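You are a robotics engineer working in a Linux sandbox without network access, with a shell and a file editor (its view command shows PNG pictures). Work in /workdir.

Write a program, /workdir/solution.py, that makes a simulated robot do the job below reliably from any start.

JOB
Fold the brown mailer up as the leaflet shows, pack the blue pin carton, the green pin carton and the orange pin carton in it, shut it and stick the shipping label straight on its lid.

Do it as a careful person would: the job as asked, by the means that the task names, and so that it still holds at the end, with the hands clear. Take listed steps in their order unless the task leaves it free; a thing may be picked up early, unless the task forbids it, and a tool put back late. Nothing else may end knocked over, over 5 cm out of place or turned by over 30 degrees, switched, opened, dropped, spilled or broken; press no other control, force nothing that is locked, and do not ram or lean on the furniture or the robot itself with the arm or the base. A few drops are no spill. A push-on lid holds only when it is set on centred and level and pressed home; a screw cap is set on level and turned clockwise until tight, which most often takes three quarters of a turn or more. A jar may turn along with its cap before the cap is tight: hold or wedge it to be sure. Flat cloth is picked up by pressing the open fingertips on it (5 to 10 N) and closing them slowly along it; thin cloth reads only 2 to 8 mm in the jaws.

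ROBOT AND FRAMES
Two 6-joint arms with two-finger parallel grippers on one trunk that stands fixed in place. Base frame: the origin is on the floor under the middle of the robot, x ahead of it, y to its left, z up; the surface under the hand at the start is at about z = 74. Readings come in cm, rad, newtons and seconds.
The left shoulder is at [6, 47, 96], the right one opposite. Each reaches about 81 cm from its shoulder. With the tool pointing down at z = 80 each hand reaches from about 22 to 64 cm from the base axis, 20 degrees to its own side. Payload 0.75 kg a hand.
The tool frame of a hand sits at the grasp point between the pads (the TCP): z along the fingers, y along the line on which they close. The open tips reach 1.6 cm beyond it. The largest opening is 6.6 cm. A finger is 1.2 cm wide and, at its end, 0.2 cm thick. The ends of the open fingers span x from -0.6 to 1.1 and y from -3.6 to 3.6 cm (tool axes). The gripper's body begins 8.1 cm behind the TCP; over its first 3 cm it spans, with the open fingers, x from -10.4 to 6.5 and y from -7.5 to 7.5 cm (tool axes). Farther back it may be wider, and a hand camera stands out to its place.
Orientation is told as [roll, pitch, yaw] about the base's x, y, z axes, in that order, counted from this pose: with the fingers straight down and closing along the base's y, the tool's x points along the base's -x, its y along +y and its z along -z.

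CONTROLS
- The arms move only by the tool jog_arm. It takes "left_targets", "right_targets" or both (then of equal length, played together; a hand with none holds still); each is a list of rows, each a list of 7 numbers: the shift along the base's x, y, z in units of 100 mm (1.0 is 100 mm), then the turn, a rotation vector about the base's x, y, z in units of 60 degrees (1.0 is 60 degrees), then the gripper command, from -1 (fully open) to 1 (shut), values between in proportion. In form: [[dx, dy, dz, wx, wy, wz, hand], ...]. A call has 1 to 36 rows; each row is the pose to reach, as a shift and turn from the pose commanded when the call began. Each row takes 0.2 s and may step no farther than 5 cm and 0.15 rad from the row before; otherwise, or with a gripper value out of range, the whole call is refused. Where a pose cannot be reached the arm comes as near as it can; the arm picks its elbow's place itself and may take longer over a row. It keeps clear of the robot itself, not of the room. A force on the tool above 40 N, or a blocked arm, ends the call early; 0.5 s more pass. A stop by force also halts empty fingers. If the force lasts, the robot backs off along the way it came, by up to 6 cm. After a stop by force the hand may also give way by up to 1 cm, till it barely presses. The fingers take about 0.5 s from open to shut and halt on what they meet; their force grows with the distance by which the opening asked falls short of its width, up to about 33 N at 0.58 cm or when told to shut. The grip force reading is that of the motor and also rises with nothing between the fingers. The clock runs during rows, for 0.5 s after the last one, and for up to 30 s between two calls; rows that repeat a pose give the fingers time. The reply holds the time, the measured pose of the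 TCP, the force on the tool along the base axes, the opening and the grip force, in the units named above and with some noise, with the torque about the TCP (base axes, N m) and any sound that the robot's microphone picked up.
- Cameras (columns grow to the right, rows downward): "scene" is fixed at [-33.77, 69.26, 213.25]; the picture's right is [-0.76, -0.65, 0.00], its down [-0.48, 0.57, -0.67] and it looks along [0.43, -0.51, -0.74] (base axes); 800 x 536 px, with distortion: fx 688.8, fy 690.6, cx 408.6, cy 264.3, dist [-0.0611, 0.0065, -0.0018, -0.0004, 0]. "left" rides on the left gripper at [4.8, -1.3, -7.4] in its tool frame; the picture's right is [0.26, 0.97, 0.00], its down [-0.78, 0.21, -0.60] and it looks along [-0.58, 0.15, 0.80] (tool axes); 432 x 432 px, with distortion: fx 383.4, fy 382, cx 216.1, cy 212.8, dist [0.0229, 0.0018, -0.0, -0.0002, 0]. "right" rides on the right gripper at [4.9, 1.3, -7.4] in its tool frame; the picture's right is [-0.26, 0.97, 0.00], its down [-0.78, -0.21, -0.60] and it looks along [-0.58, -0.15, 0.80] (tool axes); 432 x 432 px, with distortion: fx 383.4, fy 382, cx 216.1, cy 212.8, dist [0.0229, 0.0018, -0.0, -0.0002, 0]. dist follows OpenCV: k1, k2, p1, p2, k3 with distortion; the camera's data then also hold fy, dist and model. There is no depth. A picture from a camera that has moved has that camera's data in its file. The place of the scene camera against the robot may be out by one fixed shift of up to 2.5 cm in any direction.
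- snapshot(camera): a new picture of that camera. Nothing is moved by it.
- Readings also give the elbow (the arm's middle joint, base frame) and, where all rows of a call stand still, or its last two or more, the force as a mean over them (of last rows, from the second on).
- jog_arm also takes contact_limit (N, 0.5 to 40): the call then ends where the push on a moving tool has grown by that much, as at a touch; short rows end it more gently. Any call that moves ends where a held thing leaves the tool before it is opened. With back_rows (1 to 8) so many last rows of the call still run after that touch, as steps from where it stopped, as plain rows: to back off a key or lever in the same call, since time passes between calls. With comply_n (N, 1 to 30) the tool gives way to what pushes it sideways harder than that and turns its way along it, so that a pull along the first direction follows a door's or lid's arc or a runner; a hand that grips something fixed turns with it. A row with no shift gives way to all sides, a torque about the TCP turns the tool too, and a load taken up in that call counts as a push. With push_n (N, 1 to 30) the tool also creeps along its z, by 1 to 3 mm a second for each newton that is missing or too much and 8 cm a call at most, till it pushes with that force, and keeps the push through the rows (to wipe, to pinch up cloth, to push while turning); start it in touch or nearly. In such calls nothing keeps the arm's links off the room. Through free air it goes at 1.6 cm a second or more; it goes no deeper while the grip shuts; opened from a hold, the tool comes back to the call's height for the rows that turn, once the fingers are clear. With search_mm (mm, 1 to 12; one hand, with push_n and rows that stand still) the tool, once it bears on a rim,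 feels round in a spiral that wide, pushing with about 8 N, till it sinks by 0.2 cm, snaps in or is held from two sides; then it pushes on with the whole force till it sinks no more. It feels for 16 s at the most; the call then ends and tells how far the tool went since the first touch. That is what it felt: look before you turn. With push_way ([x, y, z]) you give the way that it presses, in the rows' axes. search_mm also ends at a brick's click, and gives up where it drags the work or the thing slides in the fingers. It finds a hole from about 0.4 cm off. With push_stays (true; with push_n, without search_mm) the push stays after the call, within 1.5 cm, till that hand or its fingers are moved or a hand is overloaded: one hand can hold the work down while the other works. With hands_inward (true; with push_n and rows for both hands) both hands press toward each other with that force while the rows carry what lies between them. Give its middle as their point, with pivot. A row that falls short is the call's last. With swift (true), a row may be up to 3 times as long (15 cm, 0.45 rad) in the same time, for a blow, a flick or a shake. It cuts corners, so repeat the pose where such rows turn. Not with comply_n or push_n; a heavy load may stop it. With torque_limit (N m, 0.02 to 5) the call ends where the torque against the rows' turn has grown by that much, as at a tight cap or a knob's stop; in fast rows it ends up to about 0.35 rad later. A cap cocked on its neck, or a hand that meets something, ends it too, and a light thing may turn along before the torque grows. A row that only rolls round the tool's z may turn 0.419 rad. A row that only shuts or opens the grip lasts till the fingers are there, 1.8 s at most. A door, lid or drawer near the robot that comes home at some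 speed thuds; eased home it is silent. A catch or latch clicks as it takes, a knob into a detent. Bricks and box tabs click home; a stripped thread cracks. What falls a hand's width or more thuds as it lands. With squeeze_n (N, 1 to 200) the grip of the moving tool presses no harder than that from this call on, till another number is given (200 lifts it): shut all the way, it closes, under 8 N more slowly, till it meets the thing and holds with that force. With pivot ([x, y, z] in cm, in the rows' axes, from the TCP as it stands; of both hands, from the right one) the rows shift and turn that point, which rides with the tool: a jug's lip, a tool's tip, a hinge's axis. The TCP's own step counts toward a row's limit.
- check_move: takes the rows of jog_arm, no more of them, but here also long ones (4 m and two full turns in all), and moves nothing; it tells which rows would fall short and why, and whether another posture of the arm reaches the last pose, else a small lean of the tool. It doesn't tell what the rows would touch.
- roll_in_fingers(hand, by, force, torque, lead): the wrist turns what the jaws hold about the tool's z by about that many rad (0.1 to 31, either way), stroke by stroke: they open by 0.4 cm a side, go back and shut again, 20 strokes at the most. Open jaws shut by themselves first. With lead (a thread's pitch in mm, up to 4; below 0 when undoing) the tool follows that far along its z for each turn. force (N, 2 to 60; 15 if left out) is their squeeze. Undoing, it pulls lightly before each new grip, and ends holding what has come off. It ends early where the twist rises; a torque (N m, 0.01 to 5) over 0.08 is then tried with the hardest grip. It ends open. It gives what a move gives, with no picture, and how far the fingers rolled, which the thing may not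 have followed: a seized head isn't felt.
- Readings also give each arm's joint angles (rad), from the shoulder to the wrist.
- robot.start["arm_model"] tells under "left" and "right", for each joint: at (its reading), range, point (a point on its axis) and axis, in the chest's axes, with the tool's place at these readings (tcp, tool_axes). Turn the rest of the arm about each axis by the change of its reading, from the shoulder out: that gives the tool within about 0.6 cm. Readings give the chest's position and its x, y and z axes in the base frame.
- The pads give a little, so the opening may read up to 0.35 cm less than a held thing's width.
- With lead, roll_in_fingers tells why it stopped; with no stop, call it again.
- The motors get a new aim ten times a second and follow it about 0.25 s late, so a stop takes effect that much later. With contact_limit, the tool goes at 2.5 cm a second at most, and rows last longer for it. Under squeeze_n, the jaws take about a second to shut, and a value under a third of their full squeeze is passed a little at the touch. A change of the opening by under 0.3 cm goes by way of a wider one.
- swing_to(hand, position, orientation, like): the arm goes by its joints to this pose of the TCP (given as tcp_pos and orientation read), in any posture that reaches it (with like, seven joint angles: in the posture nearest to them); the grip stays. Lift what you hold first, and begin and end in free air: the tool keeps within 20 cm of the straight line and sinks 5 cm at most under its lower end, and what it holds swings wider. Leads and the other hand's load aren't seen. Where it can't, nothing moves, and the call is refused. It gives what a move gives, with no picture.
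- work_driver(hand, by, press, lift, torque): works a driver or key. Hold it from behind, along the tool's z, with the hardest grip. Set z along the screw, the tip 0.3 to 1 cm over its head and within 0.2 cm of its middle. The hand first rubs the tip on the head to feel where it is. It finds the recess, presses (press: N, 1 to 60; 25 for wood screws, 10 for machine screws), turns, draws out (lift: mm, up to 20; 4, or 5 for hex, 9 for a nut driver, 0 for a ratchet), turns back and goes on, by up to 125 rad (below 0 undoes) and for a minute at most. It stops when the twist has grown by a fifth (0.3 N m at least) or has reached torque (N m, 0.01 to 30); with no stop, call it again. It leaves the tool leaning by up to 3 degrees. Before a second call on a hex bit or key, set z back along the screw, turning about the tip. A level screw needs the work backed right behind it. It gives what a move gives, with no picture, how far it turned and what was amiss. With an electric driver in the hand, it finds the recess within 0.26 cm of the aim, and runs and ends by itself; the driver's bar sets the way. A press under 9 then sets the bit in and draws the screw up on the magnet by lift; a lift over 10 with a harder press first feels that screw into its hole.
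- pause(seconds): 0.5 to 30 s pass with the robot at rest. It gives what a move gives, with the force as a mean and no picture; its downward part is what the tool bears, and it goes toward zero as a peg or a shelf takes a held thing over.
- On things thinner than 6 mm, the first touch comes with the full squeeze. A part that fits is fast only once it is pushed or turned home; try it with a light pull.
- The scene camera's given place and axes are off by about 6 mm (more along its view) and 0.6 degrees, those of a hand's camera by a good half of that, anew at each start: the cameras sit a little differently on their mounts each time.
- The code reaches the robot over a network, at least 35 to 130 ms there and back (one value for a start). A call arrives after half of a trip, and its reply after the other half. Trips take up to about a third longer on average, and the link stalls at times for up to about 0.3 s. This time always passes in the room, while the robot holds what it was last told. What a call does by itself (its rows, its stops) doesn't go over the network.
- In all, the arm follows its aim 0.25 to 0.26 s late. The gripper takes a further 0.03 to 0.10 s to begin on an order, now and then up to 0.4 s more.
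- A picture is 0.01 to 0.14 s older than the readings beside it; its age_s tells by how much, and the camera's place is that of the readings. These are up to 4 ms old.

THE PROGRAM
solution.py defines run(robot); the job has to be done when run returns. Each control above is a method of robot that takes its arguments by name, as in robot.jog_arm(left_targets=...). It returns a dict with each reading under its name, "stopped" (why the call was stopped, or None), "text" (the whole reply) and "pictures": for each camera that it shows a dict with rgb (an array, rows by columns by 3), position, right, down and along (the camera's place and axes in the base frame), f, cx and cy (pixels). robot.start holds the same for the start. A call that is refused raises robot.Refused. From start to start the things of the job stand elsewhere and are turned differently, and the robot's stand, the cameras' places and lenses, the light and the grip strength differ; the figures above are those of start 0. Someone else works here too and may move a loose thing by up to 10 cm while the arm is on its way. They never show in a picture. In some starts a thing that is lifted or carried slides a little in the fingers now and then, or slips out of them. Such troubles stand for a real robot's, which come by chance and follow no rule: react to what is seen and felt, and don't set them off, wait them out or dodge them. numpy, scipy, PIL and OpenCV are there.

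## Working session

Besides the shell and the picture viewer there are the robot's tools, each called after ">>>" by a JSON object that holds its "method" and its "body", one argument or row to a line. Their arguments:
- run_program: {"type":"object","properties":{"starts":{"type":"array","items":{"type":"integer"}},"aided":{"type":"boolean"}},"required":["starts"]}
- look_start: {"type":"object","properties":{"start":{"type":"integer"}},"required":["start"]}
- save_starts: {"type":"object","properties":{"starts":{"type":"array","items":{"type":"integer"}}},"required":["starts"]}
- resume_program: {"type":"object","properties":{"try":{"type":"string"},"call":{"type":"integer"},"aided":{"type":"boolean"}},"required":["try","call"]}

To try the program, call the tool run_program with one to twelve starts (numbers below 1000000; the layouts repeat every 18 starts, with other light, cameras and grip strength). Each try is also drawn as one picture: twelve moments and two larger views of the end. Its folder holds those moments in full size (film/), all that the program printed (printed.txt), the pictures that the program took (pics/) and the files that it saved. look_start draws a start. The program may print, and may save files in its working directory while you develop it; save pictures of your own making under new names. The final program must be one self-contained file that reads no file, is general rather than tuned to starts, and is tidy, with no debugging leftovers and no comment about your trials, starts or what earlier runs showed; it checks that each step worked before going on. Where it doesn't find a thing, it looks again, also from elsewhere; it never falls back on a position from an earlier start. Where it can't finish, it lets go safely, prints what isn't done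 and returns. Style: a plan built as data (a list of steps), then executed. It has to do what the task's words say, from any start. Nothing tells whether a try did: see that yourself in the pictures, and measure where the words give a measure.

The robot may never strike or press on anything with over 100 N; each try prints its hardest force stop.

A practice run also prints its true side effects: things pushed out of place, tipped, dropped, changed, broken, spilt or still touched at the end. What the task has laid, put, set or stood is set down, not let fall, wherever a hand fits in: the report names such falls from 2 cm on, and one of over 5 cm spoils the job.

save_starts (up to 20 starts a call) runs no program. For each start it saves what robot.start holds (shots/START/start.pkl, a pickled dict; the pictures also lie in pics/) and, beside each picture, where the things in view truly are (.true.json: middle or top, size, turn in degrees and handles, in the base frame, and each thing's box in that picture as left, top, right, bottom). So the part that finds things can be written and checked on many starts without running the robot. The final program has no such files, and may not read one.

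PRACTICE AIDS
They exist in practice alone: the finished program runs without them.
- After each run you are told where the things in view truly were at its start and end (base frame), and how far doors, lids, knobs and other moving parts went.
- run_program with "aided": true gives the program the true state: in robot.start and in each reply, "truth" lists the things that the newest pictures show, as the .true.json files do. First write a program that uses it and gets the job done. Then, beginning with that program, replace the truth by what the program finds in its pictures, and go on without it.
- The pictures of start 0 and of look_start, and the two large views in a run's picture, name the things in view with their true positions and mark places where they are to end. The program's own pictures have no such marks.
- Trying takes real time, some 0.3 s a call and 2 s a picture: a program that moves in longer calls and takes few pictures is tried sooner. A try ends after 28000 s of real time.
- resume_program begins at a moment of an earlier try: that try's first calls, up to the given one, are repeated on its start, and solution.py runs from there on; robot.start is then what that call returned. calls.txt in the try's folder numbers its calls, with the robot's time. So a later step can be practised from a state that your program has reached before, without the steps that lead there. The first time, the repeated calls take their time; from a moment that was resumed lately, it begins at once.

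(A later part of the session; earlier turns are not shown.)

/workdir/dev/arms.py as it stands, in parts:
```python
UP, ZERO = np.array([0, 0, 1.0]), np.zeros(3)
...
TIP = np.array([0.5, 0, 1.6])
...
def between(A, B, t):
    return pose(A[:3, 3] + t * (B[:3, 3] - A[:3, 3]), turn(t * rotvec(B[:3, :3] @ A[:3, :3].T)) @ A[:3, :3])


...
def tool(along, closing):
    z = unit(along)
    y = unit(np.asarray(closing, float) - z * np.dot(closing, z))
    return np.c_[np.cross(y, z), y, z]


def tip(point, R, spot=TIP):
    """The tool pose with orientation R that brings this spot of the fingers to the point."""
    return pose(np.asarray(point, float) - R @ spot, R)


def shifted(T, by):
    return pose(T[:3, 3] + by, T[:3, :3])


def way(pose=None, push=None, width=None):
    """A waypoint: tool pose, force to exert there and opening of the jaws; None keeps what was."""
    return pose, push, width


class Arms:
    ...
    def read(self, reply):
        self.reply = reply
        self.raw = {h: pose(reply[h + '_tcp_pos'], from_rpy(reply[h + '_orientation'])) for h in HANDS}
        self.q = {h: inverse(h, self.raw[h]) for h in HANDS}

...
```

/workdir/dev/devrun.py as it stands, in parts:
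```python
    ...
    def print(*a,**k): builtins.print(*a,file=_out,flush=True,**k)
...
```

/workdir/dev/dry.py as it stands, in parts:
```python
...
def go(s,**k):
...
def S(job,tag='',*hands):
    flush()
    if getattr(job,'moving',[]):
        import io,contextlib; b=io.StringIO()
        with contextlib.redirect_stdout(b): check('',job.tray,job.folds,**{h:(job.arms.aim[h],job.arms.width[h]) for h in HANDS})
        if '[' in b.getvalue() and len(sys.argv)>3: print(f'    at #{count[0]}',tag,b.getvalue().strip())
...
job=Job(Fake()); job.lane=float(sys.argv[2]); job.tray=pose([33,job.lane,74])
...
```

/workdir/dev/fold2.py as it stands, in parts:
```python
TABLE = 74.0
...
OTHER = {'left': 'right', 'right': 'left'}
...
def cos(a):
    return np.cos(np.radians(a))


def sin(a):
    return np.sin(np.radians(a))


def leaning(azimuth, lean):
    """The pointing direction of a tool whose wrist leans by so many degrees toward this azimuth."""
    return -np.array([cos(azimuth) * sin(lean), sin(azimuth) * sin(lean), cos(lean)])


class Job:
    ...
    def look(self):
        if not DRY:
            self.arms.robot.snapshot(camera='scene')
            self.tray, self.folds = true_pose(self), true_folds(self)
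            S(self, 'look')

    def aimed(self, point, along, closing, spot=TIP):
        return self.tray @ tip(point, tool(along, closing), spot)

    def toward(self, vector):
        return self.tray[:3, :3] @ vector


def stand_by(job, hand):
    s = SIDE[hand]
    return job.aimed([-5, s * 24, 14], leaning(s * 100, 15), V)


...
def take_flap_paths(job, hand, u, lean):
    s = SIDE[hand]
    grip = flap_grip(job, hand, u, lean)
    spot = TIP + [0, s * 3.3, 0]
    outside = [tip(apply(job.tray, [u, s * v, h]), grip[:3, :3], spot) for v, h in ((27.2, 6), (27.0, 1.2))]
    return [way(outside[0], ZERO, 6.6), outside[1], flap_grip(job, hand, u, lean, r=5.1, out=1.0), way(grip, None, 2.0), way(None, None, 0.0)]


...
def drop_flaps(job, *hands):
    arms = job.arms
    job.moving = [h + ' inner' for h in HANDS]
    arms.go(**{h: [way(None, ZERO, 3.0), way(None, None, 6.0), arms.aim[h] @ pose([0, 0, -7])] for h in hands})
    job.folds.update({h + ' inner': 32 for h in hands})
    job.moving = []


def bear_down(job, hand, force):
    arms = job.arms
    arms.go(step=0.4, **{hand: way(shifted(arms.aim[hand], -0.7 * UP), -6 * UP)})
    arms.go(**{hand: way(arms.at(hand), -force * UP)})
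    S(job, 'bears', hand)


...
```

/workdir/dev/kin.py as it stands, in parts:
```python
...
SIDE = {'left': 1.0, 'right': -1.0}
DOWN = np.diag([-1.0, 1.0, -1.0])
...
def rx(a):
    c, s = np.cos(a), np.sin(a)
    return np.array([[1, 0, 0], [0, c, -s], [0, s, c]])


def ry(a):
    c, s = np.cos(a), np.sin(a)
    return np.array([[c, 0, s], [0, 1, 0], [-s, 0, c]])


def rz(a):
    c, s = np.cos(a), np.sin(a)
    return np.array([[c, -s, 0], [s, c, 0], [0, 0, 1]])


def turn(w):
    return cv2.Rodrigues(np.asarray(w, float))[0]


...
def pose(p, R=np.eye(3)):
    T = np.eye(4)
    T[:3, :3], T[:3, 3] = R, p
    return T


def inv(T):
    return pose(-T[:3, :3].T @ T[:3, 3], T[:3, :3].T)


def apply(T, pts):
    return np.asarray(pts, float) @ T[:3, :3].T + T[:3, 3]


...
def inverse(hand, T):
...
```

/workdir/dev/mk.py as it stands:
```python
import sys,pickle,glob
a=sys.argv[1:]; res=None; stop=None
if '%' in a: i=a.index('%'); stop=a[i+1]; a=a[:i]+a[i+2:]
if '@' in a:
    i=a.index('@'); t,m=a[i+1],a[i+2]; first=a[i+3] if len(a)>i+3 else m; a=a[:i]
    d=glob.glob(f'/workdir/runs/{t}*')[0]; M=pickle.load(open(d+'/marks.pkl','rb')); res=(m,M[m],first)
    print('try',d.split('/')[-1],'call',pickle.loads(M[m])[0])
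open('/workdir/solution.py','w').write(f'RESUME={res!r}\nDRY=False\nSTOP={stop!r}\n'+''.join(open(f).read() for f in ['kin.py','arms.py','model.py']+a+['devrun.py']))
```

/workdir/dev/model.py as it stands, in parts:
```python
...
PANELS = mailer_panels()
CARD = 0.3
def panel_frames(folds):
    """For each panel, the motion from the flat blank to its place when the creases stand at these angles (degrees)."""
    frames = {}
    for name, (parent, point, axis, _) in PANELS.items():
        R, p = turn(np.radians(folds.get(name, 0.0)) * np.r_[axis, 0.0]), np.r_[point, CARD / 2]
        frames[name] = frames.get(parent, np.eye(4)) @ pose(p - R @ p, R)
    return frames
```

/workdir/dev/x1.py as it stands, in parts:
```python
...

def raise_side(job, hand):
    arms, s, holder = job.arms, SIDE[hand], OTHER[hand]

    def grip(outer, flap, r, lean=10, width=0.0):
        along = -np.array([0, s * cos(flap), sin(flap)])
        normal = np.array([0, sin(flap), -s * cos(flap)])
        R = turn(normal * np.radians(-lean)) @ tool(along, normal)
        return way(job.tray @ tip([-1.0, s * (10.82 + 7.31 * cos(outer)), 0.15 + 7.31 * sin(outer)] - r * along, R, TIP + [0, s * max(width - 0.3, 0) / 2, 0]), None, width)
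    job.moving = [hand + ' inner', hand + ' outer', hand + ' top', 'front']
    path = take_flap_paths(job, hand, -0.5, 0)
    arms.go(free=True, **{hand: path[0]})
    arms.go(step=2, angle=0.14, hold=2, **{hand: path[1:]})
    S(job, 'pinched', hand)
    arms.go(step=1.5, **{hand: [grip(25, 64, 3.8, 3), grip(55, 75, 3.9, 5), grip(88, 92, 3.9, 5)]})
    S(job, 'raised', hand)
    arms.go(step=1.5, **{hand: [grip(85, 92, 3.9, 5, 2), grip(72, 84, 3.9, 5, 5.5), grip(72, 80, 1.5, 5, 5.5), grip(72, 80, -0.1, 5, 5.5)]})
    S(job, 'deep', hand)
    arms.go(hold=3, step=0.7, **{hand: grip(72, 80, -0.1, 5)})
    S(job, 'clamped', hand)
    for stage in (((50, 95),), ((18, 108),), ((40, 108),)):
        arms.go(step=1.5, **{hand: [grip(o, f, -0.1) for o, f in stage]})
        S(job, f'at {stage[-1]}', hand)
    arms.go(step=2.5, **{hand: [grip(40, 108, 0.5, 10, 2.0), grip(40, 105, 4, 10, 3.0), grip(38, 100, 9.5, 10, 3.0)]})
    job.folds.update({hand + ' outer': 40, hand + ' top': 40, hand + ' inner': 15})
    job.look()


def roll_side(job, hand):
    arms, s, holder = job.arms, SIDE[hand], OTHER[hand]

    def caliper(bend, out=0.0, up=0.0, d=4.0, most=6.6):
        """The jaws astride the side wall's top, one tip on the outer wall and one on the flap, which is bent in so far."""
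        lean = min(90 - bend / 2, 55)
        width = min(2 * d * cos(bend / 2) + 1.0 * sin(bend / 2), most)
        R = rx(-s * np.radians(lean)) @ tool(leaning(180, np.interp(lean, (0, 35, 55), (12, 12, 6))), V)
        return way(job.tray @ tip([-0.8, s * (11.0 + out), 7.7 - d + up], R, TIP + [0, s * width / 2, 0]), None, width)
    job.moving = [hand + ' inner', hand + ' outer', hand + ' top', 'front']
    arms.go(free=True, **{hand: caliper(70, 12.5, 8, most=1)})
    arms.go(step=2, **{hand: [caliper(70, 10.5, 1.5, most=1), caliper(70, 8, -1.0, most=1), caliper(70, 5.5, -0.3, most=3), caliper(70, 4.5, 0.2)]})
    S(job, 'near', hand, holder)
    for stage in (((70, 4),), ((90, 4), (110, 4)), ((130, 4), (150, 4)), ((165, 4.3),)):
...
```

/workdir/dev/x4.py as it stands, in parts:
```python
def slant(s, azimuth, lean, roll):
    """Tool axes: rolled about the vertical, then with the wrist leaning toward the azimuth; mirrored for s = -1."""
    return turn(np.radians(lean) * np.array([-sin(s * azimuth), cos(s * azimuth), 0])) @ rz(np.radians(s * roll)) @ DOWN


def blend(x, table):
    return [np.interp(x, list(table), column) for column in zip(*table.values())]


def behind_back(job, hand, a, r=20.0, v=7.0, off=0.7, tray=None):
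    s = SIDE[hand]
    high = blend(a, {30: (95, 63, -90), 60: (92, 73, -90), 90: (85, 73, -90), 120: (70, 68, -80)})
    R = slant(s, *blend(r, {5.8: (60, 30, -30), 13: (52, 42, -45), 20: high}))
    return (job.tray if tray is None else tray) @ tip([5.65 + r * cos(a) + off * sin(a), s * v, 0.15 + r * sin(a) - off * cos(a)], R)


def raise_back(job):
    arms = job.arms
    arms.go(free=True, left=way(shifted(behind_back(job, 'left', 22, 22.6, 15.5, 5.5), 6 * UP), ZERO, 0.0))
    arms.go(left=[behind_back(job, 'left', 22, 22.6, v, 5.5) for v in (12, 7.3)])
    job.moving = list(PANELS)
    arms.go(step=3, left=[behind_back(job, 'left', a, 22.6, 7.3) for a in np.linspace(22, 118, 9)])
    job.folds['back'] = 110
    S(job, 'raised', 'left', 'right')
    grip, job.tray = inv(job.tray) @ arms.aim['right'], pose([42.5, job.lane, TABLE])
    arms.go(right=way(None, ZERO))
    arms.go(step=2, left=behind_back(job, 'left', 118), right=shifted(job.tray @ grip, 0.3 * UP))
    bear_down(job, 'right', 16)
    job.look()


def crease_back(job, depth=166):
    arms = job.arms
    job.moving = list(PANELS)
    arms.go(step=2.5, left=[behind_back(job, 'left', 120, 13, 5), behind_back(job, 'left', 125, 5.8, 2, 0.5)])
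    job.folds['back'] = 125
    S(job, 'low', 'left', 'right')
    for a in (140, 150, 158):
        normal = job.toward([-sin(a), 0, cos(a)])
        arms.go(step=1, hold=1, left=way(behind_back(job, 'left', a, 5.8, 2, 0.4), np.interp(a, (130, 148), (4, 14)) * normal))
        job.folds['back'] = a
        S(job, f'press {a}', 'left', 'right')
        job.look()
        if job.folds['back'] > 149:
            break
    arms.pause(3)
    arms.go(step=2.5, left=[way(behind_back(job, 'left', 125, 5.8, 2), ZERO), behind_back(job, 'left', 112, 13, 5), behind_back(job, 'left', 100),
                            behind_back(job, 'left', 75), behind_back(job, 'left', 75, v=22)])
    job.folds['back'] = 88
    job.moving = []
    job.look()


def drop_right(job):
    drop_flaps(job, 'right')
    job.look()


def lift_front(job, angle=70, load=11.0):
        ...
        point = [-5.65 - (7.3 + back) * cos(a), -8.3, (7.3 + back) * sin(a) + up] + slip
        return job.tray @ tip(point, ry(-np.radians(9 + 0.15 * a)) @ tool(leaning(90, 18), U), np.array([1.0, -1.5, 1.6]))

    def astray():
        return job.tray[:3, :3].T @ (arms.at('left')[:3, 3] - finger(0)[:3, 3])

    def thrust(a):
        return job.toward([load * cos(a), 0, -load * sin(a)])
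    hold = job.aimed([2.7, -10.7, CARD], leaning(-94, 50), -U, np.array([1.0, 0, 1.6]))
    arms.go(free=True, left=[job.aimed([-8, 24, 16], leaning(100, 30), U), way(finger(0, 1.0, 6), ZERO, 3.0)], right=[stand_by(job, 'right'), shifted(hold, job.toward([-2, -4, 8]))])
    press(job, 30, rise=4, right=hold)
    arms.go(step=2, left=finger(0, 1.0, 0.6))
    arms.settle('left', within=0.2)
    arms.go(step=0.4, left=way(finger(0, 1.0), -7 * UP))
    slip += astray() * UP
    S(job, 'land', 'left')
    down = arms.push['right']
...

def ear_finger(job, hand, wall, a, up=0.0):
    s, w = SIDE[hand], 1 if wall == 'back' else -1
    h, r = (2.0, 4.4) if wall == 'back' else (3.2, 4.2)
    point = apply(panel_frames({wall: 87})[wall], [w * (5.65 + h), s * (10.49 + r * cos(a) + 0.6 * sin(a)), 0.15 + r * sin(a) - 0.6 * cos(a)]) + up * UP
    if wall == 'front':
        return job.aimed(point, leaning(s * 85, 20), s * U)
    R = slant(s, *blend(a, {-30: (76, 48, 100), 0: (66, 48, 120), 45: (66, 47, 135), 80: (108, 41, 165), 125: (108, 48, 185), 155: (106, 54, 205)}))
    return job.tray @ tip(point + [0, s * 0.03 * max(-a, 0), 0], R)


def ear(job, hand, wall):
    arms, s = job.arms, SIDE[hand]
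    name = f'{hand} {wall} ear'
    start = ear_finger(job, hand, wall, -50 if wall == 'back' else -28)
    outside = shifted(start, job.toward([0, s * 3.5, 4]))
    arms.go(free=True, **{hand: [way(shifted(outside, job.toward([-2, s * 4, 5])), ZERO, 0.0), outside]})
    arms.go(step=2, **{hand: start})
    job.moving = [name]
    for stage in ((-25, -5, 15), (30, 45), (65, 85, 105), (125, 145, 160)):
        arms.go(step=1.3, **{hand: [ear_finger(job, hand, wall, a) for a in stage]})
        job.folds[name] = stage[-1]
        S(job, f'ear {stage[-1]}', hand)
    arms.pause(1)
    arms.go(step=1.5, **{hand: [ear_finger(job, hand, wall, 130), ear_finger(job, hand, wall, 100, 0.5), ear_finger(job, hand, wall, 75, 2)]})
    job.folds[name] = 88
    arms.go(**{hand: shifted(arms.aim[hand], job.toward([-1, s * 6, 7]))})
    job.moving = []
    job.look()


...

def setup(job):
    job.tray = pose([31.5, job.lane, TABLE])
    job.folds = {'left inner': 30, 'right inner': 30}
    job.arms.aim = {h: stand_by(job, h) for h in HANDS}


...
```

```bash
cd /workdir/dev; python3 - <<'E'
s=open('x4.py').read()
a=s.index('def ear_finger'); b=s.index('def ear(')
s=s[:a]+'''EAR_SLANTS = {
    'back': {-30: (80, 48, 100), 10: (74, 52, 118), 50: (84, 48, 120), 65: (97, 42, 115), 85: (108, 41, 128), 110: (108, 47, 155), 130: (108, 50, 190), 155: (108, 54, 208)},
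    'front': {-28: (105, 50, 135), 90: (96, 48, 135), 155: (80, 54, 135)}}


def ear_finger(job, hand, wall, a, up=0.0):
    s, w = SIDE[hand], 1 if wall == 'back' else -1
    h, r = (np.interp(a, (45, 120), (2.0, 2.6)), 4.4) if wall == 'back' else (3.6, 4.3)
    point = apply(panel_frames({wall: 87})[wall], [w * (5.65 + h), s * (10.49 + r * cos(a) + 0.6 * sin(a)), 0.15 + r * sin(a) - 0.6 * cos(a)])
    return job.tray @ tip(point + [0, s * 0.015 * max(-a, 0), up], slant(s, *blend(a, EAR_SLANTS[wall])))


'''+s[b:]
s=s.replace('def setup(job)','''def raise_side(job, hand):
    arms, s = job.arms, SIDE[hand]

    def grip(outer, flap, r, lean=8, width=0.0):
        along = -np.array([0, s * cos(flap), sin(flap)])
        normal = np.array([0, sin(flap), -s * cos(flap)])
        R = turn(normal * np.radians(-lean)) @ tool(along, normal)
        return way(job.tray @ tip([-1.0, s * (10.82 + 7.31 * cos(outer)), 0.15 + 7.31 * sin(outer)] - r * along, R), None, width)
    job.moving = [hand + ' inner', hand + ' outer', hand + ' top', 'front']
    path = take_flap_paths(job, hand, -0.5, 0)
    arms.go(free=True, **{hand: path[0]})
    arms.go(step=2, angle=0.14, hold=2, **{hand: path[1:]})
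    S(job, 'pinched', hand)
    arms.go(step=1.5, hold=3, **{hand: [grip(25, 64, 3.8, 3), grip(55, 70, 3.9, 5), grip(80, 78, 3.9)]})
    S(job, 'raised', hand)
    arms.go(step=2, **{hand: [grip(45, 72, 3.9), grip(45, 72, 4.2, width=2), grip(42, 70, 9.5, width=2)]})
    job.folds.update({hand + ' outer': 42, hand + ' inner': 25})
    job.look()


CALIPER = {65: (50, 10, 2.3, -2.0), 80: (40, 11, 2.3, -2.0), 95: (26, 15, 2.3, -1.8), 110: (20, 17, 2.5, -1.5), 130: (15, 22, 3.1, -1.0), 160: (8, 26, 3.1, -0.4), 180: (0, 28, 3.1, 0)}


def caliper(job, hand, bend, width=None, out=0.0, up=0.0):
    """The jaws astride the side wall's top, one tip on the outer wall and one on the flap, which is bent in so far."""
    s = SIDE[hand]
    lean, back, depth, u = blend(bend, CALIPER)
    R = rx(-s * np.radians(lean)) @ ry(-np.radians(back)) @ DOWN
    if width is None:
        width = min((depth * sin(bend) + 0.33 + np.interp(bend, (65, 180), (0, 0.6))) / -cos(bend + lean), 6.6)
    return way(job.tray @ tip([u, s * (11.0 + out), 7.5 - depth + up], R, TIP + [0, s * width / 2, 0]), None, width)


def roll_side(job, hand):
    arms, holder = job.arms, OTHER[hand]
    job.moving = [hand + ' inner', hand + ' outer', hand + ' top', 'front']
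    arms.go(free=True, **{hand: caliper(job, hand, 65, 1, 12.5, 6.5)})
    arms.go(step=2, **{hand: [caliper(job, hand, 65, *k) for k in ((1, 11, 0), (1, 8, -2.3), (3, 5.5, -1.6), (6.6, 4.5, -1.0))]})
    S(job, 'near', hand, holder)
    for stage in ((65,), (80, 95), (110, 130), (145, 160)):
        arms.go(step=1.2, **{hand: [caliper(job, hand, b) for b in stage]})
        b = stage[-1]
        job.folds.update({hand + ' outer': 90, hand + ' top': max(b - 95, 0), hand + ' inner': min(b, 95)})
        S(job, f'bend {b}', hand, holder)


def seat(job, hand):
    arms = job.arms
    for width in (1.6, 1.1, 0.0, 1.6, 0.0):
        arms.go(step=1, hold=3, **{hand: caliper(job, hand, 180, width, out=-0.5 * (width == 0))})
        S(job, f'squeezed {width}', hand)
    arms.go(hold=1, **{hand: way(None, ZERO, 3.5)})
    S(job, 'loose', hand)
    arms.go(**{hand: arms.aim[hand] @ pose([0, 0, -8])})
    job.moving = []
    arms.go(free=True, **{hand: stand_by(job, hand)})
    job.look()


def setup(job)''')
s=s.replace("pose([42.5, job.lane, TABLE])","pose([43.5, job.lane, TABLE])")
s=s.replace("hold = job.aimed([2.7, -10.7, CARD], leaning(-94, 50), -U","hold = job.aimed([2.0, -10.7, CARD], leaning(-100, 50), -U")
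open('x4.py','w').write(s)
E
python3 dry.py fold2.py,x1.py,x4.py 3 | cut -c1-220 | tail -n +7
```

```text
  #8 line 570 raise_back n=4: [l left wing 0.4 rail@3]
== crease_back () 26 # 13
== drop_right () 41 # 17
== lift_front () 43 # 18
  #20 line 49 press n=1: [r right wing 0.0 rail@0]
  #21 line 50 press n=2: [r right wing 0.6 rail@0] [r right inner 0.5 cam@1]
  #22 line 52 press n=2: [r right inner 0.0 cam@1]
== bend_front () 59 # 28
  #29 line 651 bend_front n=5: [l plate 0.3 rail@4]
  #30 line 653 bend_front n=21: [hands 1.2 @17]
== hold_front ('right',) 69 # 31
  #32 line 459 hold_front n=8: [r right inner 0.0 cam@0]
  #34 line 461 hold_front n=8: [r right front ear 0.7 finger@5]
  #36 line 172 bear_down n=2: [r right front ear 0.4 finger@1]
== ear ('left', 'back') 80 # 37
  #41 line 683 ear n=2: [l left inner 0.7 finger@0] [l left wing 0.4 cam@1]
  #42 line 683 ear n=9: [l left wing 0.0 cam@1] [l left inner 0.4 stub@5]
  #43 line 683 ear n=10: [l left wing 0.0 cam@5] [l lid 0.6 rail@9]
  #44 line 687 ear n=14: [l left wing 0.0 cam@1]
== ear ('left', 'front') 98 # 45
  #50 line 683 ear n=6: [l left inner 0.7 rail@0]
  #51 line 683 ear n=5: [l left back ear 0.7 finger@3] [l front 0.0 finger@4]
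  #52 line 687 ear n=6: [l front 0.3 finger@0] [l left back ear 0.7 finger@1]
== push_lid ('left',) 111 # 53
== raise_side ('left',) 119 # 55
== roll_side ('left',) 129 # 59
  #65 line 744 roll_side n=2: [l left front ear 0.6 finger@1]
== seat ('left',) 138 # 65
  #66 line 753 seat n=5: [l left front ear 0.4 finger@1]
== leave ('right',) 149 # 73
end 151.29999999999998
```

```bash
cd /workdir/dev; sed -i 's/(2.0, 2.6)), 4.4)/(2.0, 2.2)), 4.4)/' x4.py; python3 mk.py fold2.py x1.py x4.py @ 015 start_back
```

```text
try 015_start7 call 31
```

>>> {"method": "resume_program", "body": {
  "try": "015_start7",
  "call": 31,
  "aided": true
}}

```text
start 7: the program ran to its end; ended at 160 s after 60 calls; force stops 0; side effects: mailer is still touched; picture: runs/032_start7/film.png
truly, at the start (base frame, cm): brown mailer middle [34.5, -1.0, 74.1], turned -88.0 degrees; blue pin carton middle [51.0, 28.6, 74.8], turned -180.0 degrees; brown mailer inside top [34.9, -1.0, 74.3], turned -88.0 degrees; green pin carton middle [52.8, 21.8, 74.8], turned -9.0 degrees; orange pin carton middle [55.2, 35.8, 74.8], turned -17.0 degrees; shipping label middle [43.1, -52.7, 81.5], turned -108.0 degrees; brown mailer right outer wall middle [35.1, -15.5, 74.1], turned to -0.0 degrees (shut 90.0, open 0.0); brown mailer left inner wall middle [33.7, 21.4, 74.1], turned to 0.0 degrees (shut 90.0, open 0.0); brown mailer right front ear middle [25.8, -14.4, 74.1], turned to -0.0 degrees (shut 90.0, open 0.0); brown mailer left wall top middle [33.8, 17.5, 74.1], turned to 0.0 degrees (shut 90.0, open 0.0); brown mailer right wall top middle [35.2, -19.5, 74.1], turned to 0.0 degrees (shut 90.0, open 0.0); brown mailer front wall middle [25.2, -1.4, 74.1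], turned to -0.0 degrees (shut 90.0, open 0.0); brown mailer right back ear middle [44.2, -13.7, 74.1], turned to 0.0 degrees (shut 90.0, open 0.0); brown mailer left outer wall middle [34.0, 13.5, 74.1], turned to -0.0 degrees (shut 90.0, open 0.0); brown mailer back wall middle [43.8, -0.7, 74.1], turned to -0.0 degrees (shut 90.0, open 0.0); brown mailer left back ear middle [43.2, 12.3, 74.1], turned to 0.0 degrees (shut 90.0, open 0.0)
truly, at the end (base frame, cm): brown mailer middle [39.7, -5.0, 74.1], turned -76.0 degrees; blue pin carton middle [34.3, 48.1, 74.8], turned -90.0 degrees; brown mailer inside top [40.1, -5.0, 74.3], turned -76.0 degrees; green pin carton middle [26.4, 47.9, 74.8], turned 90.0 degrees; orange pin carton middle [42.4, 48.6, 74.8], turned -91.0 degrees; shipping label middle [43.1, -52.7, 81.5], turned -108.0 degrees; brown mailer front wall middle [30.6, -7.2, 74.2], turned to 1.0 degrees (shut 90.0, open 0.0); brown mailer back wall middle [46.2, -3.5, 77.6], turned to 72.5 degrees (shut 90.0, open 0.0); brown mailer left front ear middle [27.7, 5.5, 74.2], turned to 0.1 degrees (shut 90.0, open 0.0); brown mailer left outer wall middle [36.3, 9.1, 74.2], turned to 0.0 degrees (shut 90.0, open 0.0); brown mailer left lid wing middle [46.0, 9.3, 86.3], turned to -1.4 degrees (shut 90.0, open 0.0); brown mailer left inner wall middle [34.5, 16.4, 75.6], turned to 24.6 degrees (shut 90.0, open 0.0); brown mailer left back ear middle [42.7, 9.0, 77.7], turned to 12.2 degrees (shut 90.0, open 0.0); brown mailer right outer wall middle [43.1, -19.1, 74.2], turned to 0.0 degrees (shut 90.0, open 0.0); brown mailer left wall top middle [35.3, 12.9, 74.2], turned to -0.5 degrees (shut 90.0, open 0.0); brown mailer lid middle [48.9, -2.8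, 86.4], turned to -0.1 degrees (shut 90.0, open 0.0)
truly, parts that move: brown mailer right outer wall turns from 90 (shut) to 0 (open) degrees: -0 at the start, -3.8 to 5.8 on the way, 0 at the end; brown mailer left inner wall turns from 90 (shut) to 0 (open) degrees: 0 at the start, -0.1 to 65.4 on the way, 24.6 at the end; brown mailer right front ear turns from 90 (shut) to 0 (open) degrees: -0 at the start, -0 to 1.1 on the way, 0.9 at the end; brown mailer left wall top turns from 90 (shut) to 0 (open) degrees: 0 at the start, -0.6 to 11.4 on the way, -0.5 at the end; brown mailer right wall top turns from 90 (shut) to 0 (open) degrees: 0 at the start, -0.6 to 6.5 on the way, 1 at the end; brown mailer front wall turns from 90 (shut) to 0 (open) degrees: -0 at the start, -0 to 1 on the way, 1 at the end; brown mailer right back ear turns from 90 (shut) to 0 (open) degrees: 0 at the start, -36.9 to 0 on the way, -15.7 at the end; brown mailer left outer wall turns from 90 (shut) to 0 (open) degrees: -0 at the start, -3.6 to 5.2 on the way, 0 at the end
```

```bash
cd /workdir; cat $(ls -d runs/* | tail -1)/out.txt | cut -c1-230
```

```text
== start_back call 31 t 56.3
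[32] pinched l: e[-0.12  0.01 -0.08] F[-2.  2.  0.] w0.21 r: e[-0.01  0.09 -0.13] F[-2. -1.  1.] w0.21 | [31.2, 1.9, 74.2] y1 t0 Lo=5 Lt=7 Li=50 Ro=6 Rt=6 Ri=51
[33] rocked l: e[ 0.12 -0.22  0.09] F[-5. -1.  7.] w0.21 r: e[0.14 0.22 0.53] F[-7. -3. 17.] w0.21 | [34.6, 2.2, 79.1] y1 t54 front~91 back~7 Lo=-4 Lt=7 Li=58 Ro=-4 Rt=4 Ri=62
[34] flat l: e[ 0.   -0.05 -0.21] F[ 3. -1. -2.] w0.21 r: e[ 0.08  0.04 -0.32] F[ 2.  1. -2.] w0.21 | [31.3, 1.9, 74.2] y1 t0 back~20 Lo=4 Lt=7 Li=52 Ro=4 Rt=5 Ri=54
[37] bears r: e[ 0.01 -0.07 -0.1 ] F[-4. -6. 20.] w0.21 | [31.2, 1.8, 74.2] y0 t0 back~19 Li=30 Ri=62
[38] look | [31.2, 1.8, 74.2] y0 t0 back~19 Li=30 Ri=62
== raise_back call 38 t 69.4
[41] raised l: e[ 0.1  -0.09  0.11] F[ 4. -2. -1.] w0.0 r: e[ 0.01 -0.06 -0.11] F[1. 0. 9.] w0.23 | [31.0, 1.8, 74.2] y1 t0 back=110 lid=8 tuck=2 Li~30 Ri=60
[45] bears r: e[ 0.05 -0.09 -0.05] F[ 0. -3. 20.] w0.32 | [40.9, 3.2, 74.2] y7 t0 back=104 lid=6 Li~30 Ri=59
[46] look | [40.9, 3.2, 74.2] y7 t0 back=104 lid=6 Li~30 Ri=59
== crease_back call 46 t 82.8
[47] low l: e[0.51 0.42 0.46] F[-3.  4.  2.] w0.0 r: e[ 0.05 -0.09 -0.06] F[-2. -3. 17.] w0.32 | [40.9, 3.2, 74.2] y7 t0 back=119 Li~30 Ri=59
[48] press 140 l: e[ 0.27  0.37 -0.15] F[ 7.  2. 10.] w0.0 r: e[ 0.05 -0.09 -0.06] F[-1. -2. 17.] w0.32 | [40.9, 3.2, 74.1] y7 t0 back=139 Li~30 Lbe=-4 Ri=59 Rbe=-4
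[49] look | [40.9, 3.2, 74.1] y7 t0 back=140 Li~30 Lbe=-5 Ri=59 Rbe=-5
[50] press 150 l: e[0.67 0.44 0.33] F[ 7.  4. 14.] w0.0 r: e[ 0.05 -0.09 -0.06] F[-2. -3. 16.] w0.32 | [40.9, 3.2, 74.1] y7 t0 back=143 Li~30 Lbe=-12 Ri=59 Rbe=-12
[51] look | [40.9, 3.2, 74.1] y7 t0 back=143 Li~30 Lbe=-13 Ri=59 Rbe=-13
[52] press 158 l: e[0.89 0.48 0.75] F[ 6.  5. 23.] w0.0 r: e[ 0.06 -0.1  -0.07] F[-1. -2. 16.] w0.32 | [40.9, 3.2, 74.1] y7 t0 back=146 Li~30 Lbe=-20 Ri=59 Rbe=-20
[53] look | [40.9, 3.2, 74.1] y7 t0 back=147 Li~30 Lbe=-21 Ri=59 Rbe=-21
[56] look | [40.8, 3.2, 74.2] y7 t0 front~2 back=86 Li=29 Lbe=-16 Ri=58 Rbe=-16
== drop_right call 56 t 99.6
[58] look | [40.9, 3.6, 74.1] y6 t0 back~86 Li=29 Lbe=-16 Ri=32 Rbe=-16
== lift_front call 58 t 101.8
[63] press r: e[ 0.03 -0.02 -0.02] F[-2. -1. 31.] w0.0 | [40.9, 3.7, 74.2] y6 t0 back=85 Li~29 Lbe~-16 Ri=32 Rbe=-16
[66] land l: e[-0.09  0.22 -0.08] F[-1.  3. 14.] w2.98 | [40.9, 3.7, 74.2] y6 t0 back=85 Li~29 Lbe~-16 Ri=32 Rbe=-16
[67] load [ 0.56  0.   -0.08] l: e[0.53 0.32 0.05] F[-12.   2.   4.] w3.28 r: e[-0.39  0.17 -0.06] F[ 4. -2. 31.] w0.0 | [40.9, 3.7, 74.1] y6 t0 back=85 Li~29 Lbe~-16 Ri=32 Rbe=-16
[68] up l: e[ 1.67  1.94 -2.09] F[ 0.  2. -1.] w3.0 r: e[-0.45  0.33 -0.03] F[ 0. -1. 25.] w0.0 | [42.1, 3.9, 74.1] y3 t0 back=84 Li~29 Lbe~-16 Ri=32 Rbe=-16
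[69] off l: e[-0.09  0.16 -0.67] F[ 0.  1. -2.] w3.0 | [42.1, 3.9, 74.1] y3 t0 back=84 Li~29 Lbe~-16 Ri=32 Rbe=-16
== bend_front call 69 t 119.5
[71] front l: e[0.14 0.01 0.04] F[-4.  6.  0.] w0.0 r: e[-0.32  0.31 -0.02] F[-0.  1. 13.] w0.0 | [42.1, 3.9, 74.1] y3 t0 back=84 Li~29 Lbe~-16 Ri=32 Rbe=-16
[73] look | [42.1, 3.9, 74.1] y3 t0 back=84 Li~29 Lbe~-16 Ri=32 Rbe=-16
== hold_front_right call 73 t 129.3
[74] look | [42.1, 3.9, 74.1] y3 t0 back=84 Li~29 Lbe~-16 Ri=32 Rbe=-16
[80] bears r: e[-0.71 -0.97 -1.97] F[1. 1. 2.] w0.0 | [42.1, 3.9, 74.1] y3 t0 back=84 Li=29 Lbe~-16 Ri=32 Rbe=-16
[81] look | [42.1, 3.9, 74.1] y3 t0 back=84 Li=29 Lbe~-16 Ri=32 Rbe=-16
== ear_left_back call 81 t 141.3
[84] ear 15 l: e[ 0.2   0.15 -0.18] F[ 4. -1. -3.] w0.0 | [41.3, 3.4, 74.1] y8 t0 back=83 Li=29 Lbe=-11 Ri~32 Rbe~-16
[85] ear 45 l: e[ 0.22  0.16 -0.25] F[ 4. -1. -3.] w0.0 | [40.4, 2.0, 74.1] y12 t0 back=83 Li=29 Lbe=-10 Ri~32 Rbe~-16
[86] ear 105 l: e[ 0.71  0.54 -0.01] F[1. 3. 2.] w0.0 | [40.1, 0.2, 74.2] y12 t0 back=86 Li=29 Lbe=32 Ri~32 Rbe~-16
[87] ear 160 l: e[0.71 0.52 0.09] F[-3.  2.  3.] w0.0 | [39.7, -5.0, 74.1] y14 t0 back=72 Li=25 Lbe=12 Ri~32 Rbe~-16
[91] look | [39.7, -5.0, 74.1] y14 t0 back=72 Li=25 Lbe=12 Ri~32 Rbe~-16
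== ear_left_front call 91 t 160.0
Traceback (most recent call last):
  File "solution.py", line 1109, in run
    p[0](job,*p[1:])
    ~~~~^^^^^^^^^^^^
  File "solution.py", line 967, in ear
    arms.go(free=True, **{hand: [way(shifted(outside, job.toward([-2, s * 4, 5])), ZERO, 0.0), outside]})
    ~~~~~~~^^^^^^^^^^^^^^^^^^^^^^^^^^^^^^^^^^^^^^^^^^^^^^^^^^^^^^^^^^^^^^^^^^^^^^^^^^^^^^^^^^^^^^^^^^^^^^
  File "solution.py", line 197, in go
    track = {h: self.track(h, now[h][0], goal[h][0], free) for h in HANDS}
                ~~~~~~~~~~^^^^^^^^^^^^^^^^^^^^^^^^^^^^^^^^
  File "solution.py", line 214, in track
    qa, qb = joints(hand, A), joints(hand, B)
                              ~~~~~~^^^^^^^^^
  File "solution.py", line 126, in joints
    raise Trouble(f'the {hand} hand cannot reach {T[:3, 3].round(1)}')
<run_path>.Trouble: the left hand cannot reach [23.4 15.  87.3]
```

```bash
cd /workdir/dev; python3 - <<'E'
s=open('x4.py').read()
a=s.index("    grip, job.tray = inv(job.tray) @ arms.aim['right'], pose([43.5"); b=s.index('def crease_back')
s=s[:a]+"\n\n"+s[b:]
s=s.replace("job.folds['back'] > 149","job.folds['back'] > 148").replace("for a in (140, 150, 158):","for a in (140, 155, 161, 167):")
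a=s.index('def drop_right'); b=s.index('EAR_SLANTS')
s=s[:a]+'''def tilted(tray, u, angle):
    R = ry(np.radians(angle))
    return tray @ pose(np.array([u, 0, 0]) - R @ [u, 0, 0], R)


def wall_grip(tray, hand, a, r=5.0, lean=0.0):
    s = SIDE[hand]
    normal = np.array([sin(a), 0, cos(a)])
    R = turn(normal * np.radians(-s * lean)) @ tool([cos(a), 0, -sin(a)], -s * normal)
    return tray @ pose([-5.65 - r * cos(a), s * 7.3, 0.15 + r * sin(a)], R)


def take_front(job, tilt=47):
    arms, flat = job.arms, job.tray
    grip = inv(flat) @ arms.aim['right']
    job.moving = list(PANELS)
    arms.go(free=True, left=way(wall_grip(tilted(flat, 5.65, tilt + 12), 'left', 0, 13), None, 6.0), right=way(None, -2 * UP))
    arms.go(step=2, angle=0.1, right=[tilted(flat, 5.65, a) @ grip for a in np.linspace(0, tilt, 5)[1:]])
    job.tray = tilted(flat, 5.65, tilt)
    S(job, 'tilted', 'right')
    arms.go(step=2, hold=2, left=[wall_grip(job.tray, 'left', 0, 10), wall_grip(job.tray, 'left', 0), way(None, None, 2.0), way(None, None, 0.0)])
    S(job, 'pinched', 'left', 'right')
    drop_flaps(job, 'right')
    job.moving = list(PANELS)
    goal = pose([43.5, job.lane, TABLE])
    path = [wall_grip(tilted(between(flat, goal, t), 5.65, tilt * k), 'left', a) for t, k, a in ((0.4, 0.75, 20), (0.8, 0.4, 45), (1, 0.1, 75))]
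    arms.go(step=2, left=path, right=[way(), way(), shifted(arms.aim['right'], [0, -3, 6])])
    job.tray, job.folds['front'] = goal, 75
    S(job, 'down', 'left')
    arms.go(step=1, hold=8, left=[way(wall_grip(goal, 'left', 90), -5 * UP), wall_grip(goal, 'left', 104)])
    job.folds['front'] = 104
    S(job, 'over', 'left')
    arms.go(step=1, left=wall_grip(goal, 'left', 90))
    job.folds['front'] = 89
    job.moving = ['front']
    bear_down(job, 'left', 14)
    job.look()


'''+s[b:]
s=s.replace("[way(shifted(outside, job.toward([-2, s * 4, 5])), ZERO, 0.0), outside]","[way(shifted(outside, job.toward([0, s * 2, 4])), ZERO, 0.0), outside]")
a=s.index('PLAN =')
s=s[:a]+'''PLAN = [(setup,), (start_back,), (raise_back,), (crease_back,), (take_front,), (ear, 'right', 'back'), (ear, 'right', 'front'),
        (push_lid, 'right'), (raise_side, 'right'), (roll_side, 'right'), (seat, 'right'), (leave, 'left')]
'''
open('x4.py','w').write(s)
E
for l in 0 10; do python3 dry.py fold2.py,x1.py,x4.py $l | cut -c1-220 | tail -n +6; done
```

```text
== raise_back () 13 # 6
  #8 line 570 raise_back n=4: [l left wing 0.4 rail@3]
== crease_back () 21 # 9
== take_front () 36 # 13
  #14 line 615 take_front n=15: [l lim 0.0 [ 1.36  0.24  1.73 -0.59  1.12 -3.1 ]@14]
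  #16 line 619 take_front n=10: [l lim 0.0 [ 1.41  0.26  1.79 -0.69  1.09 -2.98]@0]
  #18 line 625 take_front n=10: [l lim 0.0 [ 1.08  0.56  1.66 -0.49  0.8   2.97]@6]
== ear ('right', 'back') 56 # 22
  #23 line 655 ear n=8: [r feeder 0.0 stub@7]
  #24 line 656 ear n=3: [r feeder 0.0 stub@0]
  #26 line 659 ear n=2: [r right inner 0.7 finger@0] [r right wing 0.4 cam@1]
  #27 line 659 ear n=9: [r right wing 0.0 cam@1] [r right inner 0.3 stub@5]
  #28 line 659 ear n=10: [r right wing 0.0 cam@5] [r lid 0.6 rail@9]
  #29 line 663 ear n=14: [r right wing 0.0 cam@1]
== ear ('right', 'front') 73 # 30
  #35 line 659 ear n=6: [r right inner 0.7 rail@0]
  #36 line 659 ear n=5: [r right back ear 0.7 finger@3] [r front 0.0 finger@4]
  #37 line 663 ear n=6: [r front 0.3 finger@0] [r right back ear 0.7 finger@1]
== push_lid ('right',) 86 # 38
== raise_side ('right',) 94 # 40
  #42 line 691 raise_side n=9: [r feeder 0.3 rail@2]
== roll_side ('right',) 104 # 44
  #46 line 717 roll_side n=10: [r feeder 0.0 rail@3]
  #50 line 720 roll_side n=2: [r right front ear 0.6 finger@1]
== seat ('right',) 114 # 50
  #51 line 729 seat n=5: [r right front ear 0.4 finger@1]
== leave ('left',) 125 # 58
end 126.35000000000002
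== raise_back () 13 # 6
  #8 line 570 raise_back n=4: [l left wing 0.4 rail@3]
== crease_back () 21 # 9
== take_front () 36 # 13
  #14 line 615 take_front n=16: [l lim 0.0 [ 1.29 -0.05  2.12 -0.62  1.01 -3.1 ]@15]
  #16 line 619 take_front n=10: [l lim 0.0 [ 1.35 -0.02  2.18 -0.74  0.98 -2.94]@0]
  #18 line 625 take_front n=10: [l lim 0.0 [ 0.95  0.35  2.04 -0.58  0.6   2.98]@6]
== ear ('right', 'back') 56 # 22
  #23 line 655 ear n=8: [r feeder 0.0 stub@7]
  #24 line 656 ear n=3: [r feeder 0.0 stub@0]
  #26 line 659 ear n=2: [r right inner 0.7 finger@0] [r right wing 0.4 cam@1]
  #27 line 659 ear n=9: [r right wing 0.0 cam@1] [r right inner 0.3 stub@5]
  #28 line 659 ear n=10: [r right wing 0.0 cam@5] [r lid 0.6 rail@9]
  #29 line 663 ear n=14: [r right wing 0.0 cam@1]
== ear ('right', 'front') 73 # 30
  #35 line 659 ear n=6: [r right inner 0.7 rail@0]
  #36 line 659 ear n=5: [r right back ear 0.7 finger@3] [r front 0.0 finger@4]
  #37 line 663 ear n=6: [r front 0.3 finger@0] [r right back ear 0.7 finger@1]
== push_lid ('right',) 86 # 38
  #40 line 674 push_lid n=18: [r far -60.4 @4]
== raise_side ('right',) 94 # 40
  #42 line 691 raise_side n=9: [r feeder 0.3 rail@2]
== roll_side ('right',) 104 # 44
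  #46 line 717 roll_side n=10: [r feeder 0.0 rail@3]
  #50 line 720 roll_side n=2: [r right front ear 0.6 finger@1]
== seat ('right',) 114 # 50
  #51 line 729 seat n=5: [r right front ear 0.4 finger@1]
== leave ('left',) 125 # 58
end 126.75000000000003
```

```bash
cd /workdir/dev; cat > o4.py <<'E'
from opt import *
def tilted(tray,u,angle):
    R=ry(np.radians(angle)); return tray@pose(np.array([u,0,0])-R@[u,0,0],R)
def wg(tray,a,lean,sg,r=5):
    normal=np.array([sin(a),0,cos(a)]); R=turn(normal*np.radians(-lean))@tool([cos(a),0,-sin(a)],sg*normal)
    return tray@pose([-5.65-r*cos(a),7.3,0.15+r*sin(a)],R)
for sg in(-1,1):
  for x0,tilt,yaw in((31.5,47,0),(31.5,55,0),(31.5,47,-15),(31.5,47,15),(36,47,0)):
    for lean in(0,10,20):
        Q=[]
        for y in(0,10):
            A,B=pose([x0,y,74],rz(np.radians(yaw))),pose([43.5,y,74])
            for T in [wg(tilted(A,5.65,tilt),0,lean,sg,r) for r in(11,5)]+[wg(tilted(between(A,B,t),5.65,tilt*k),a,lean,sg) for t,k,a in((0.2,0.9,10),(0.4,0.75,20),(0.6,0.6,32),(0.8,0.4,45),(1,0.1,75),(1,0,104))]: Q.append(np.degrees(inverse('left',T)))
        Q=np.array(Q); q5=Q[:,5]%360 if sg<0 else Q[:,5]
        print(sg,x0,tilt,yaw,'lean',lean,'q3 %.0f..%.0f q4min %.0f q5 %.0f..%.0f'%(Q[:,3].min(),Q[:,3].max(),Q[:,4].min(),q5.min(),q5.max()))
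E
python3 o4.py
```

```text
-1 31.5 47 0 lean 0 q3 -63..10 q4min 34 q5 123..216
-1 31.5 47 0 lean 10 q3 -77..19 q4min 20 q5 115..227
-1 31.5 47 0 lean 20 q3 -100..31 q4min 6 q5 104..245
-1 31.5 55 0 lean 0 q3 -50..10 q4min 36 q5 123..197
-1 31.5 55 0 lean 10 q3 -59..19 q4min 22 q5 115..203
-1 31.5 55 0 lean 20 q3 -78..31 q4min 8 q5 104..219
-1 31.5 47 -15 lean 0 q3 -80..10 q4min 32 q5 123..214
-1 31.5 47 -15 lean 10 q3 -102..19 q4min 18 q5 115..231
-1 31.5 47 -15 lean 20 q3 -145..31 q4min 4 q5 104..267
-1 31.5 47 15 lean 0 q3 -51..10 q4min 36 q5 123..220
-1 31.5 47 15 lean 10 q3 -61..19 q4min 23 q5 115..228
-1 31.5 47 15 lean 20 q3 -81..31 q4min 9 q5 104..241
-1 36 47 0 lean 0 q3 -66..10 q4min 34 q5 123..212
-1 36 47 0 lean 10 q3 -81..19 q4min 20 q5 115..223
-1 36 47 0 lean 20 q3 -108..31 q4min 6 q5 104..245
1 31.5 47 0 lean 0 q3 -63..10 q4min 34 q5 -57..36
1 31.5 47 0 lean 10 q3 -77..19 q4min 20 q5 -65..47
1 31.5 47 0 lean 20 q3 -100..31 q4min 6 q5 -76..65
1 31.5 55 0 lean 0 q3 -50..10 q4min 36 q5 -57..17
1 31.5 55 0 lean 10 q3 -59..19 q4min 22 q5 -65..23
1 31.5 55 0 lean 20 q3 -78..31 q4min 8 q5 -76..39
1 31.5 47 -15 lean 0 q3 -80..10 q4min 32 q5 -57..34
1 31.5 47 -15 lean 10 q3 -102..19 q4min 18 q5 -65..51
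1 31.5 47 -15 lean 20 q3 -145..31 q4min 4 q5 -76..87
1 31.5 47 15 lean 0 q3 -51..10 q4min 36 q5 -57..40
1 31.5 47 15 lean 10 q3 -61..19 q4min 23 q5 -65..48
1 31.5 47 15 lean 20 q3 -81..31 q4min 9 q5 -76..61
1 36 47 0 lean 0 q3 -66..10 q4min 34 q5 -57..32
1 36 47 0 lean 10 q3 -81..19 q4min 20 q5 -65..43
1 36 47 0 lean 20 q3 -108..31 q4min 6 q5 -76..65
```

```bash
cd /workdir/dev; python3 - <<'E'
s=open('x4.py').read()
s=s.replace("r=5.0, lean=0.0):","r=5.0, lean=10.0):").replace("tool([cos(a), 0, -sin(a)], -s * normal)","tool([cos(a), 0, -sin(a)], s * normal)").replace("s * 7.3, 0.15 + r * sin(a)]","s * 8.0, 0.15 + r * sin(a)]")
s=s.replace("outside = shifted(start, job.toward([0, s * 3.5, 4]))","outside = shifted(start, job.toward([0, s * 2, 4]))").replace("job.toward([0, s * 2, 4])), ZERO, 0.0), outside]","job.toward([0, s * 2, 6])), ZERO, 0.0), outside]")
s=s.replace("60: (92, 73, -90), 90: (85, 73, -90)","60: (100, 75, -90), 90: (88, 73, -90)")
s=s.replace("def caliper(job, hand, bend, width=None, out=0.0, up=0.0):","def caliper(job, hand, bend, width=None, out=0.0, up=0.0, steeper=0.0):").replace("R = rx(-s * np.radians(lean)) @ ry(-np.radians(back)) @ DOWN","R = rx(-s * np.radians(lean - steeper)) @ ry(-np.radians(back)) @ DOWN")
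s=s.replace("caliper(job, hand, 65, 1, 12.5, 6.5)","caliper(job, hand, 65, 1, 12.5, 6.5, 10)").replace("((1, 11, 0), (1, 8, -2.3),","((1, 11, 1, 10), (1, 8, -2.0, 4),")
open('x4.py','w').write(s)
E
for l in 0 10; do python3 dry.py fold2.py,x1.py,x4.py $l | cut -c1-220 | tail -n +8 | grep -v 'wing 0.0 cam'; done;  python3 mk.py fold2.py x1.py x4.py @ 032 raise_back
```

```text
== crease_back () 21 # 9
== take_front () 36 # 13
== ear ('right', 'back') 55 # 22
  #26 line 659 ear n=2: [r right inner 0.7 finger@0] [r right wing 0.4 cam@1]
== ear ('right', 'front') 73 # 30
  #35 line 659 ear n=6: [r right inner 0.7 rail@0]
  #36 line 659 ear n=5: [r right back ear 0.7 finger@3] [r front 0.0 finger@4]
  #37 line 663 ear n=6: [r front 0.3 finger@0] [r right back ear 0.7 finger@1]
== push_lid ('right',) 86 # 38
== raise_side ('right',) 94 # 40
  #42 line 691 raise_side n=9: [r feeder 0.3 rail@2]
== roll_side ('right',) 104 # 44
  #50 line 720 roll_side n=2: [r right front ear 0.6 finger@1]
== seat ('right',) 113 # 50
  #51 line 729 seat n=5: [r right front ear 0.4 finger@1]
== leave ('left',) 124 # 58
end 125.95000000000002
== crease_back () 21 # 9
== take_front () 36 # 13
== ear ('right', 'back') 55 # 22
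  #26 line 659 ear n=2: [r right inner 0.7 finger@0] [r right wing 0.4 cam@1]
== ear ('right', 'front') 73 # 30
  #35 line 659 ear n=6: [r right inner 0.7 rail@0]
  #36 line 659 ear n=5: [r right back ear 0.7 finger@3] [r front 0.0 finger@4]
  #37 line 663 ear n=6: [r front 0.3 finger@0] [r right back ear 0.7 finger@1]
== push_lid ('right',) 86 # 38
== raise_side ('right',) 94 # 40
  #42 line 691 raise_side n=9: [r feeder 0.3 rail@2]
== roll_side ('right',) 104 # 44
  #50 line 720 roll_side n=2: [r right front ear 0.6 finger@1]
== seat ('right',) 114 # 50
  #51 line 729 seat n=5: [r right front ear 0.4 finger@1]
== leave ('left',) 125 # 58
end 126.35000000000002
try 032_start7 call 38
```

>>> {"method": "resume_program", "body": {
  "try": "032_start7",
  "call": 38,
  "aided": true
}}

```text
start 7: the program ran to its end; ended at 148 s after 45 calls; force stops 0; side effects: mailer front is still touched; picture: runs/033_start7/film.png
truly, at the start (base frame, cm): brown mailer middle [34.5, -1.0, 74.1], turned -88.0 degrees; blue pin carton middle [51.0, 28.6, 74.8], turned -180.0 degrees; brown mailer inside top [34.9, -1.0, 74.3], turned -88.0 degrees; green pin carton middle [52.8, 21.8, 74.8], turned -9.0 degrees; orange pin carton middle [55.2, 35.8, 74.8], turned -17.0 degrees; shipping label middle [43.1, -52.7, 81.5], turned -108.0 degrees; brown mailer right outer wall middle [35.1, -15.5, 74.1], turned to -0.0 degrees (shut 90.0, open 0.0); brown mailer left inner wall middle [33.7, 21.4, 74.1], turned to 0.0 degrees (shut 90.0, open 0.0); brown mailer right front ear middle [25.8, -14.4, 74.1], turned to -0.0 degrees (shut 90.0, open 0.0); brown mailer left wall top middle [33.8, 17.5, 74.1], turned to 0.0 degrees (shut 90.0, open 0.0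); brown mailer right wall top middle [35.2, -19.5, 74.1], turned to 0.0 degrees (shut 90.0, open 0.0); brown mailer front wall middle [25.2, -1.4, 74.1], turned to -0.0 degrees (shut 90.0, open 0.0); brown mailer right back ear middle [44.2, -13.7, 74.1], turned to 0.0 degrees (shut 90.0, open 0.0); brown mailer left outer wall middle [34.0, 13.5, 74.1], turned to -0.0 degrees (shut 90.0, open 0.0); brown mailer back wall middle [43.8, -0.7, 74.1], turned to -0.0 degrees (shut 90.0, open 0.0); brown mailer left back ear middle [43.2, 12.3, 74.1], turned to 0.0 degrees (shut 90.0, open 0.0)
truly, at the end (base frame, cm): brown mailer middle [46.0, 5.4, 74.1], turned -80.0 degrees; blue pin carton middle [34.3, 48.1, 74.8], turned -90.0 degrees; brown mailer inside top [46.3, 5.4, 74.3], turned -80.0 degrees; green pin carton middle [26.4, 47.9, 74.8], turned 90.0 degrees; orange pin carton middle [42.4, 48.6, 74.8], turned -91.0 degrees; shipping label middle [43.1, -52.7, 81.5], turned -108.0 degrees; brown mailer left front ear middle [37.9, 17.2, 77.7], turned to 0.1 degrees (shut 90.0, open 0.0); brown mailer front wall middle [40.2, 4.3, 77.8], turned to 86.5 degrees (shut 90.0, open 0.0); brown mailer left outer wall middle [43.4, 19.6, 74.2], turned to 0.1 degrees (shut 90.0, open 0.0); brown mailer right front ear middle [43.1, -8.3, 77.7], turned to 15.6 degrees (shut 90.0, open 0.0); brown mailer back wall middle [52.2, 6.5, 77.7], turned to 78.5 degrees (shut 90.0, open 0.0); brown mailer left wall top middle [42.7, 23.6, 74.2], turned to 0.6 degrees (shut 90.0, open 0.0); brown mailer left back ear middle [50.6, 19.3, 77.4], turned to -17.1 degrees (shut 90.0, open 0.0); brown mailer right inner wall middle [49.8, -16.0, 76.3], turned to 34.5 degrees (shut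 90.0, open 0.0); brown mailer right wall top middle [49.2, -12.8, 74.2], turned to 1.1 degrees (shut 90.0, open 0.0); brown mailer left lid wing middle [51.8, 19.0, 86.6], turned to 0.1 degrees (shut 90.0, open 0.0)
truly, parts that move: brown mailer right outer wall turns from 90 (shut) to 0 (open) degrees: -0 at the start, -5 to 5.8 on the way, 0 at the end; brown mailer left inner wall turns from 90 (shut) to 0 (open) degrees: 0 at the start, 0 to 58.2 on the way, 29.2 at the end; brown mailer right front ear turns from 90 (shut) to 0 (open) degrees: -0 at the start, -0 to 23.2 on the way, 15.6 at the end; brown mailer left wall top turns from 90 (shut) to 0 (open) degrees: 0 at the start, -0.6 to 6.7 on the way, 0.6 at the end; brown mailer right wall top turns from 90 (shut) to 0 (open) degrees: 0 at the start, -0.4 to 6.1 on the way, 1.1 at the end; brown mailer front wall turns from 90 (shut) to 0 (open) degrees: -0 at the start, -0 to 98.8 on the way, 86.5 at the end; brown mailer right back ear turns from 90 (shut) to 0 (open) degrees: 0 at the start, -58.6 to 143.6 on the way, 78 at the end; brown mailer left outer wall turns from 90 (shut) to 0 (open) degrees: -0 at the start, -3.6 to 5.2 on the way, 0.1 at the end
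```

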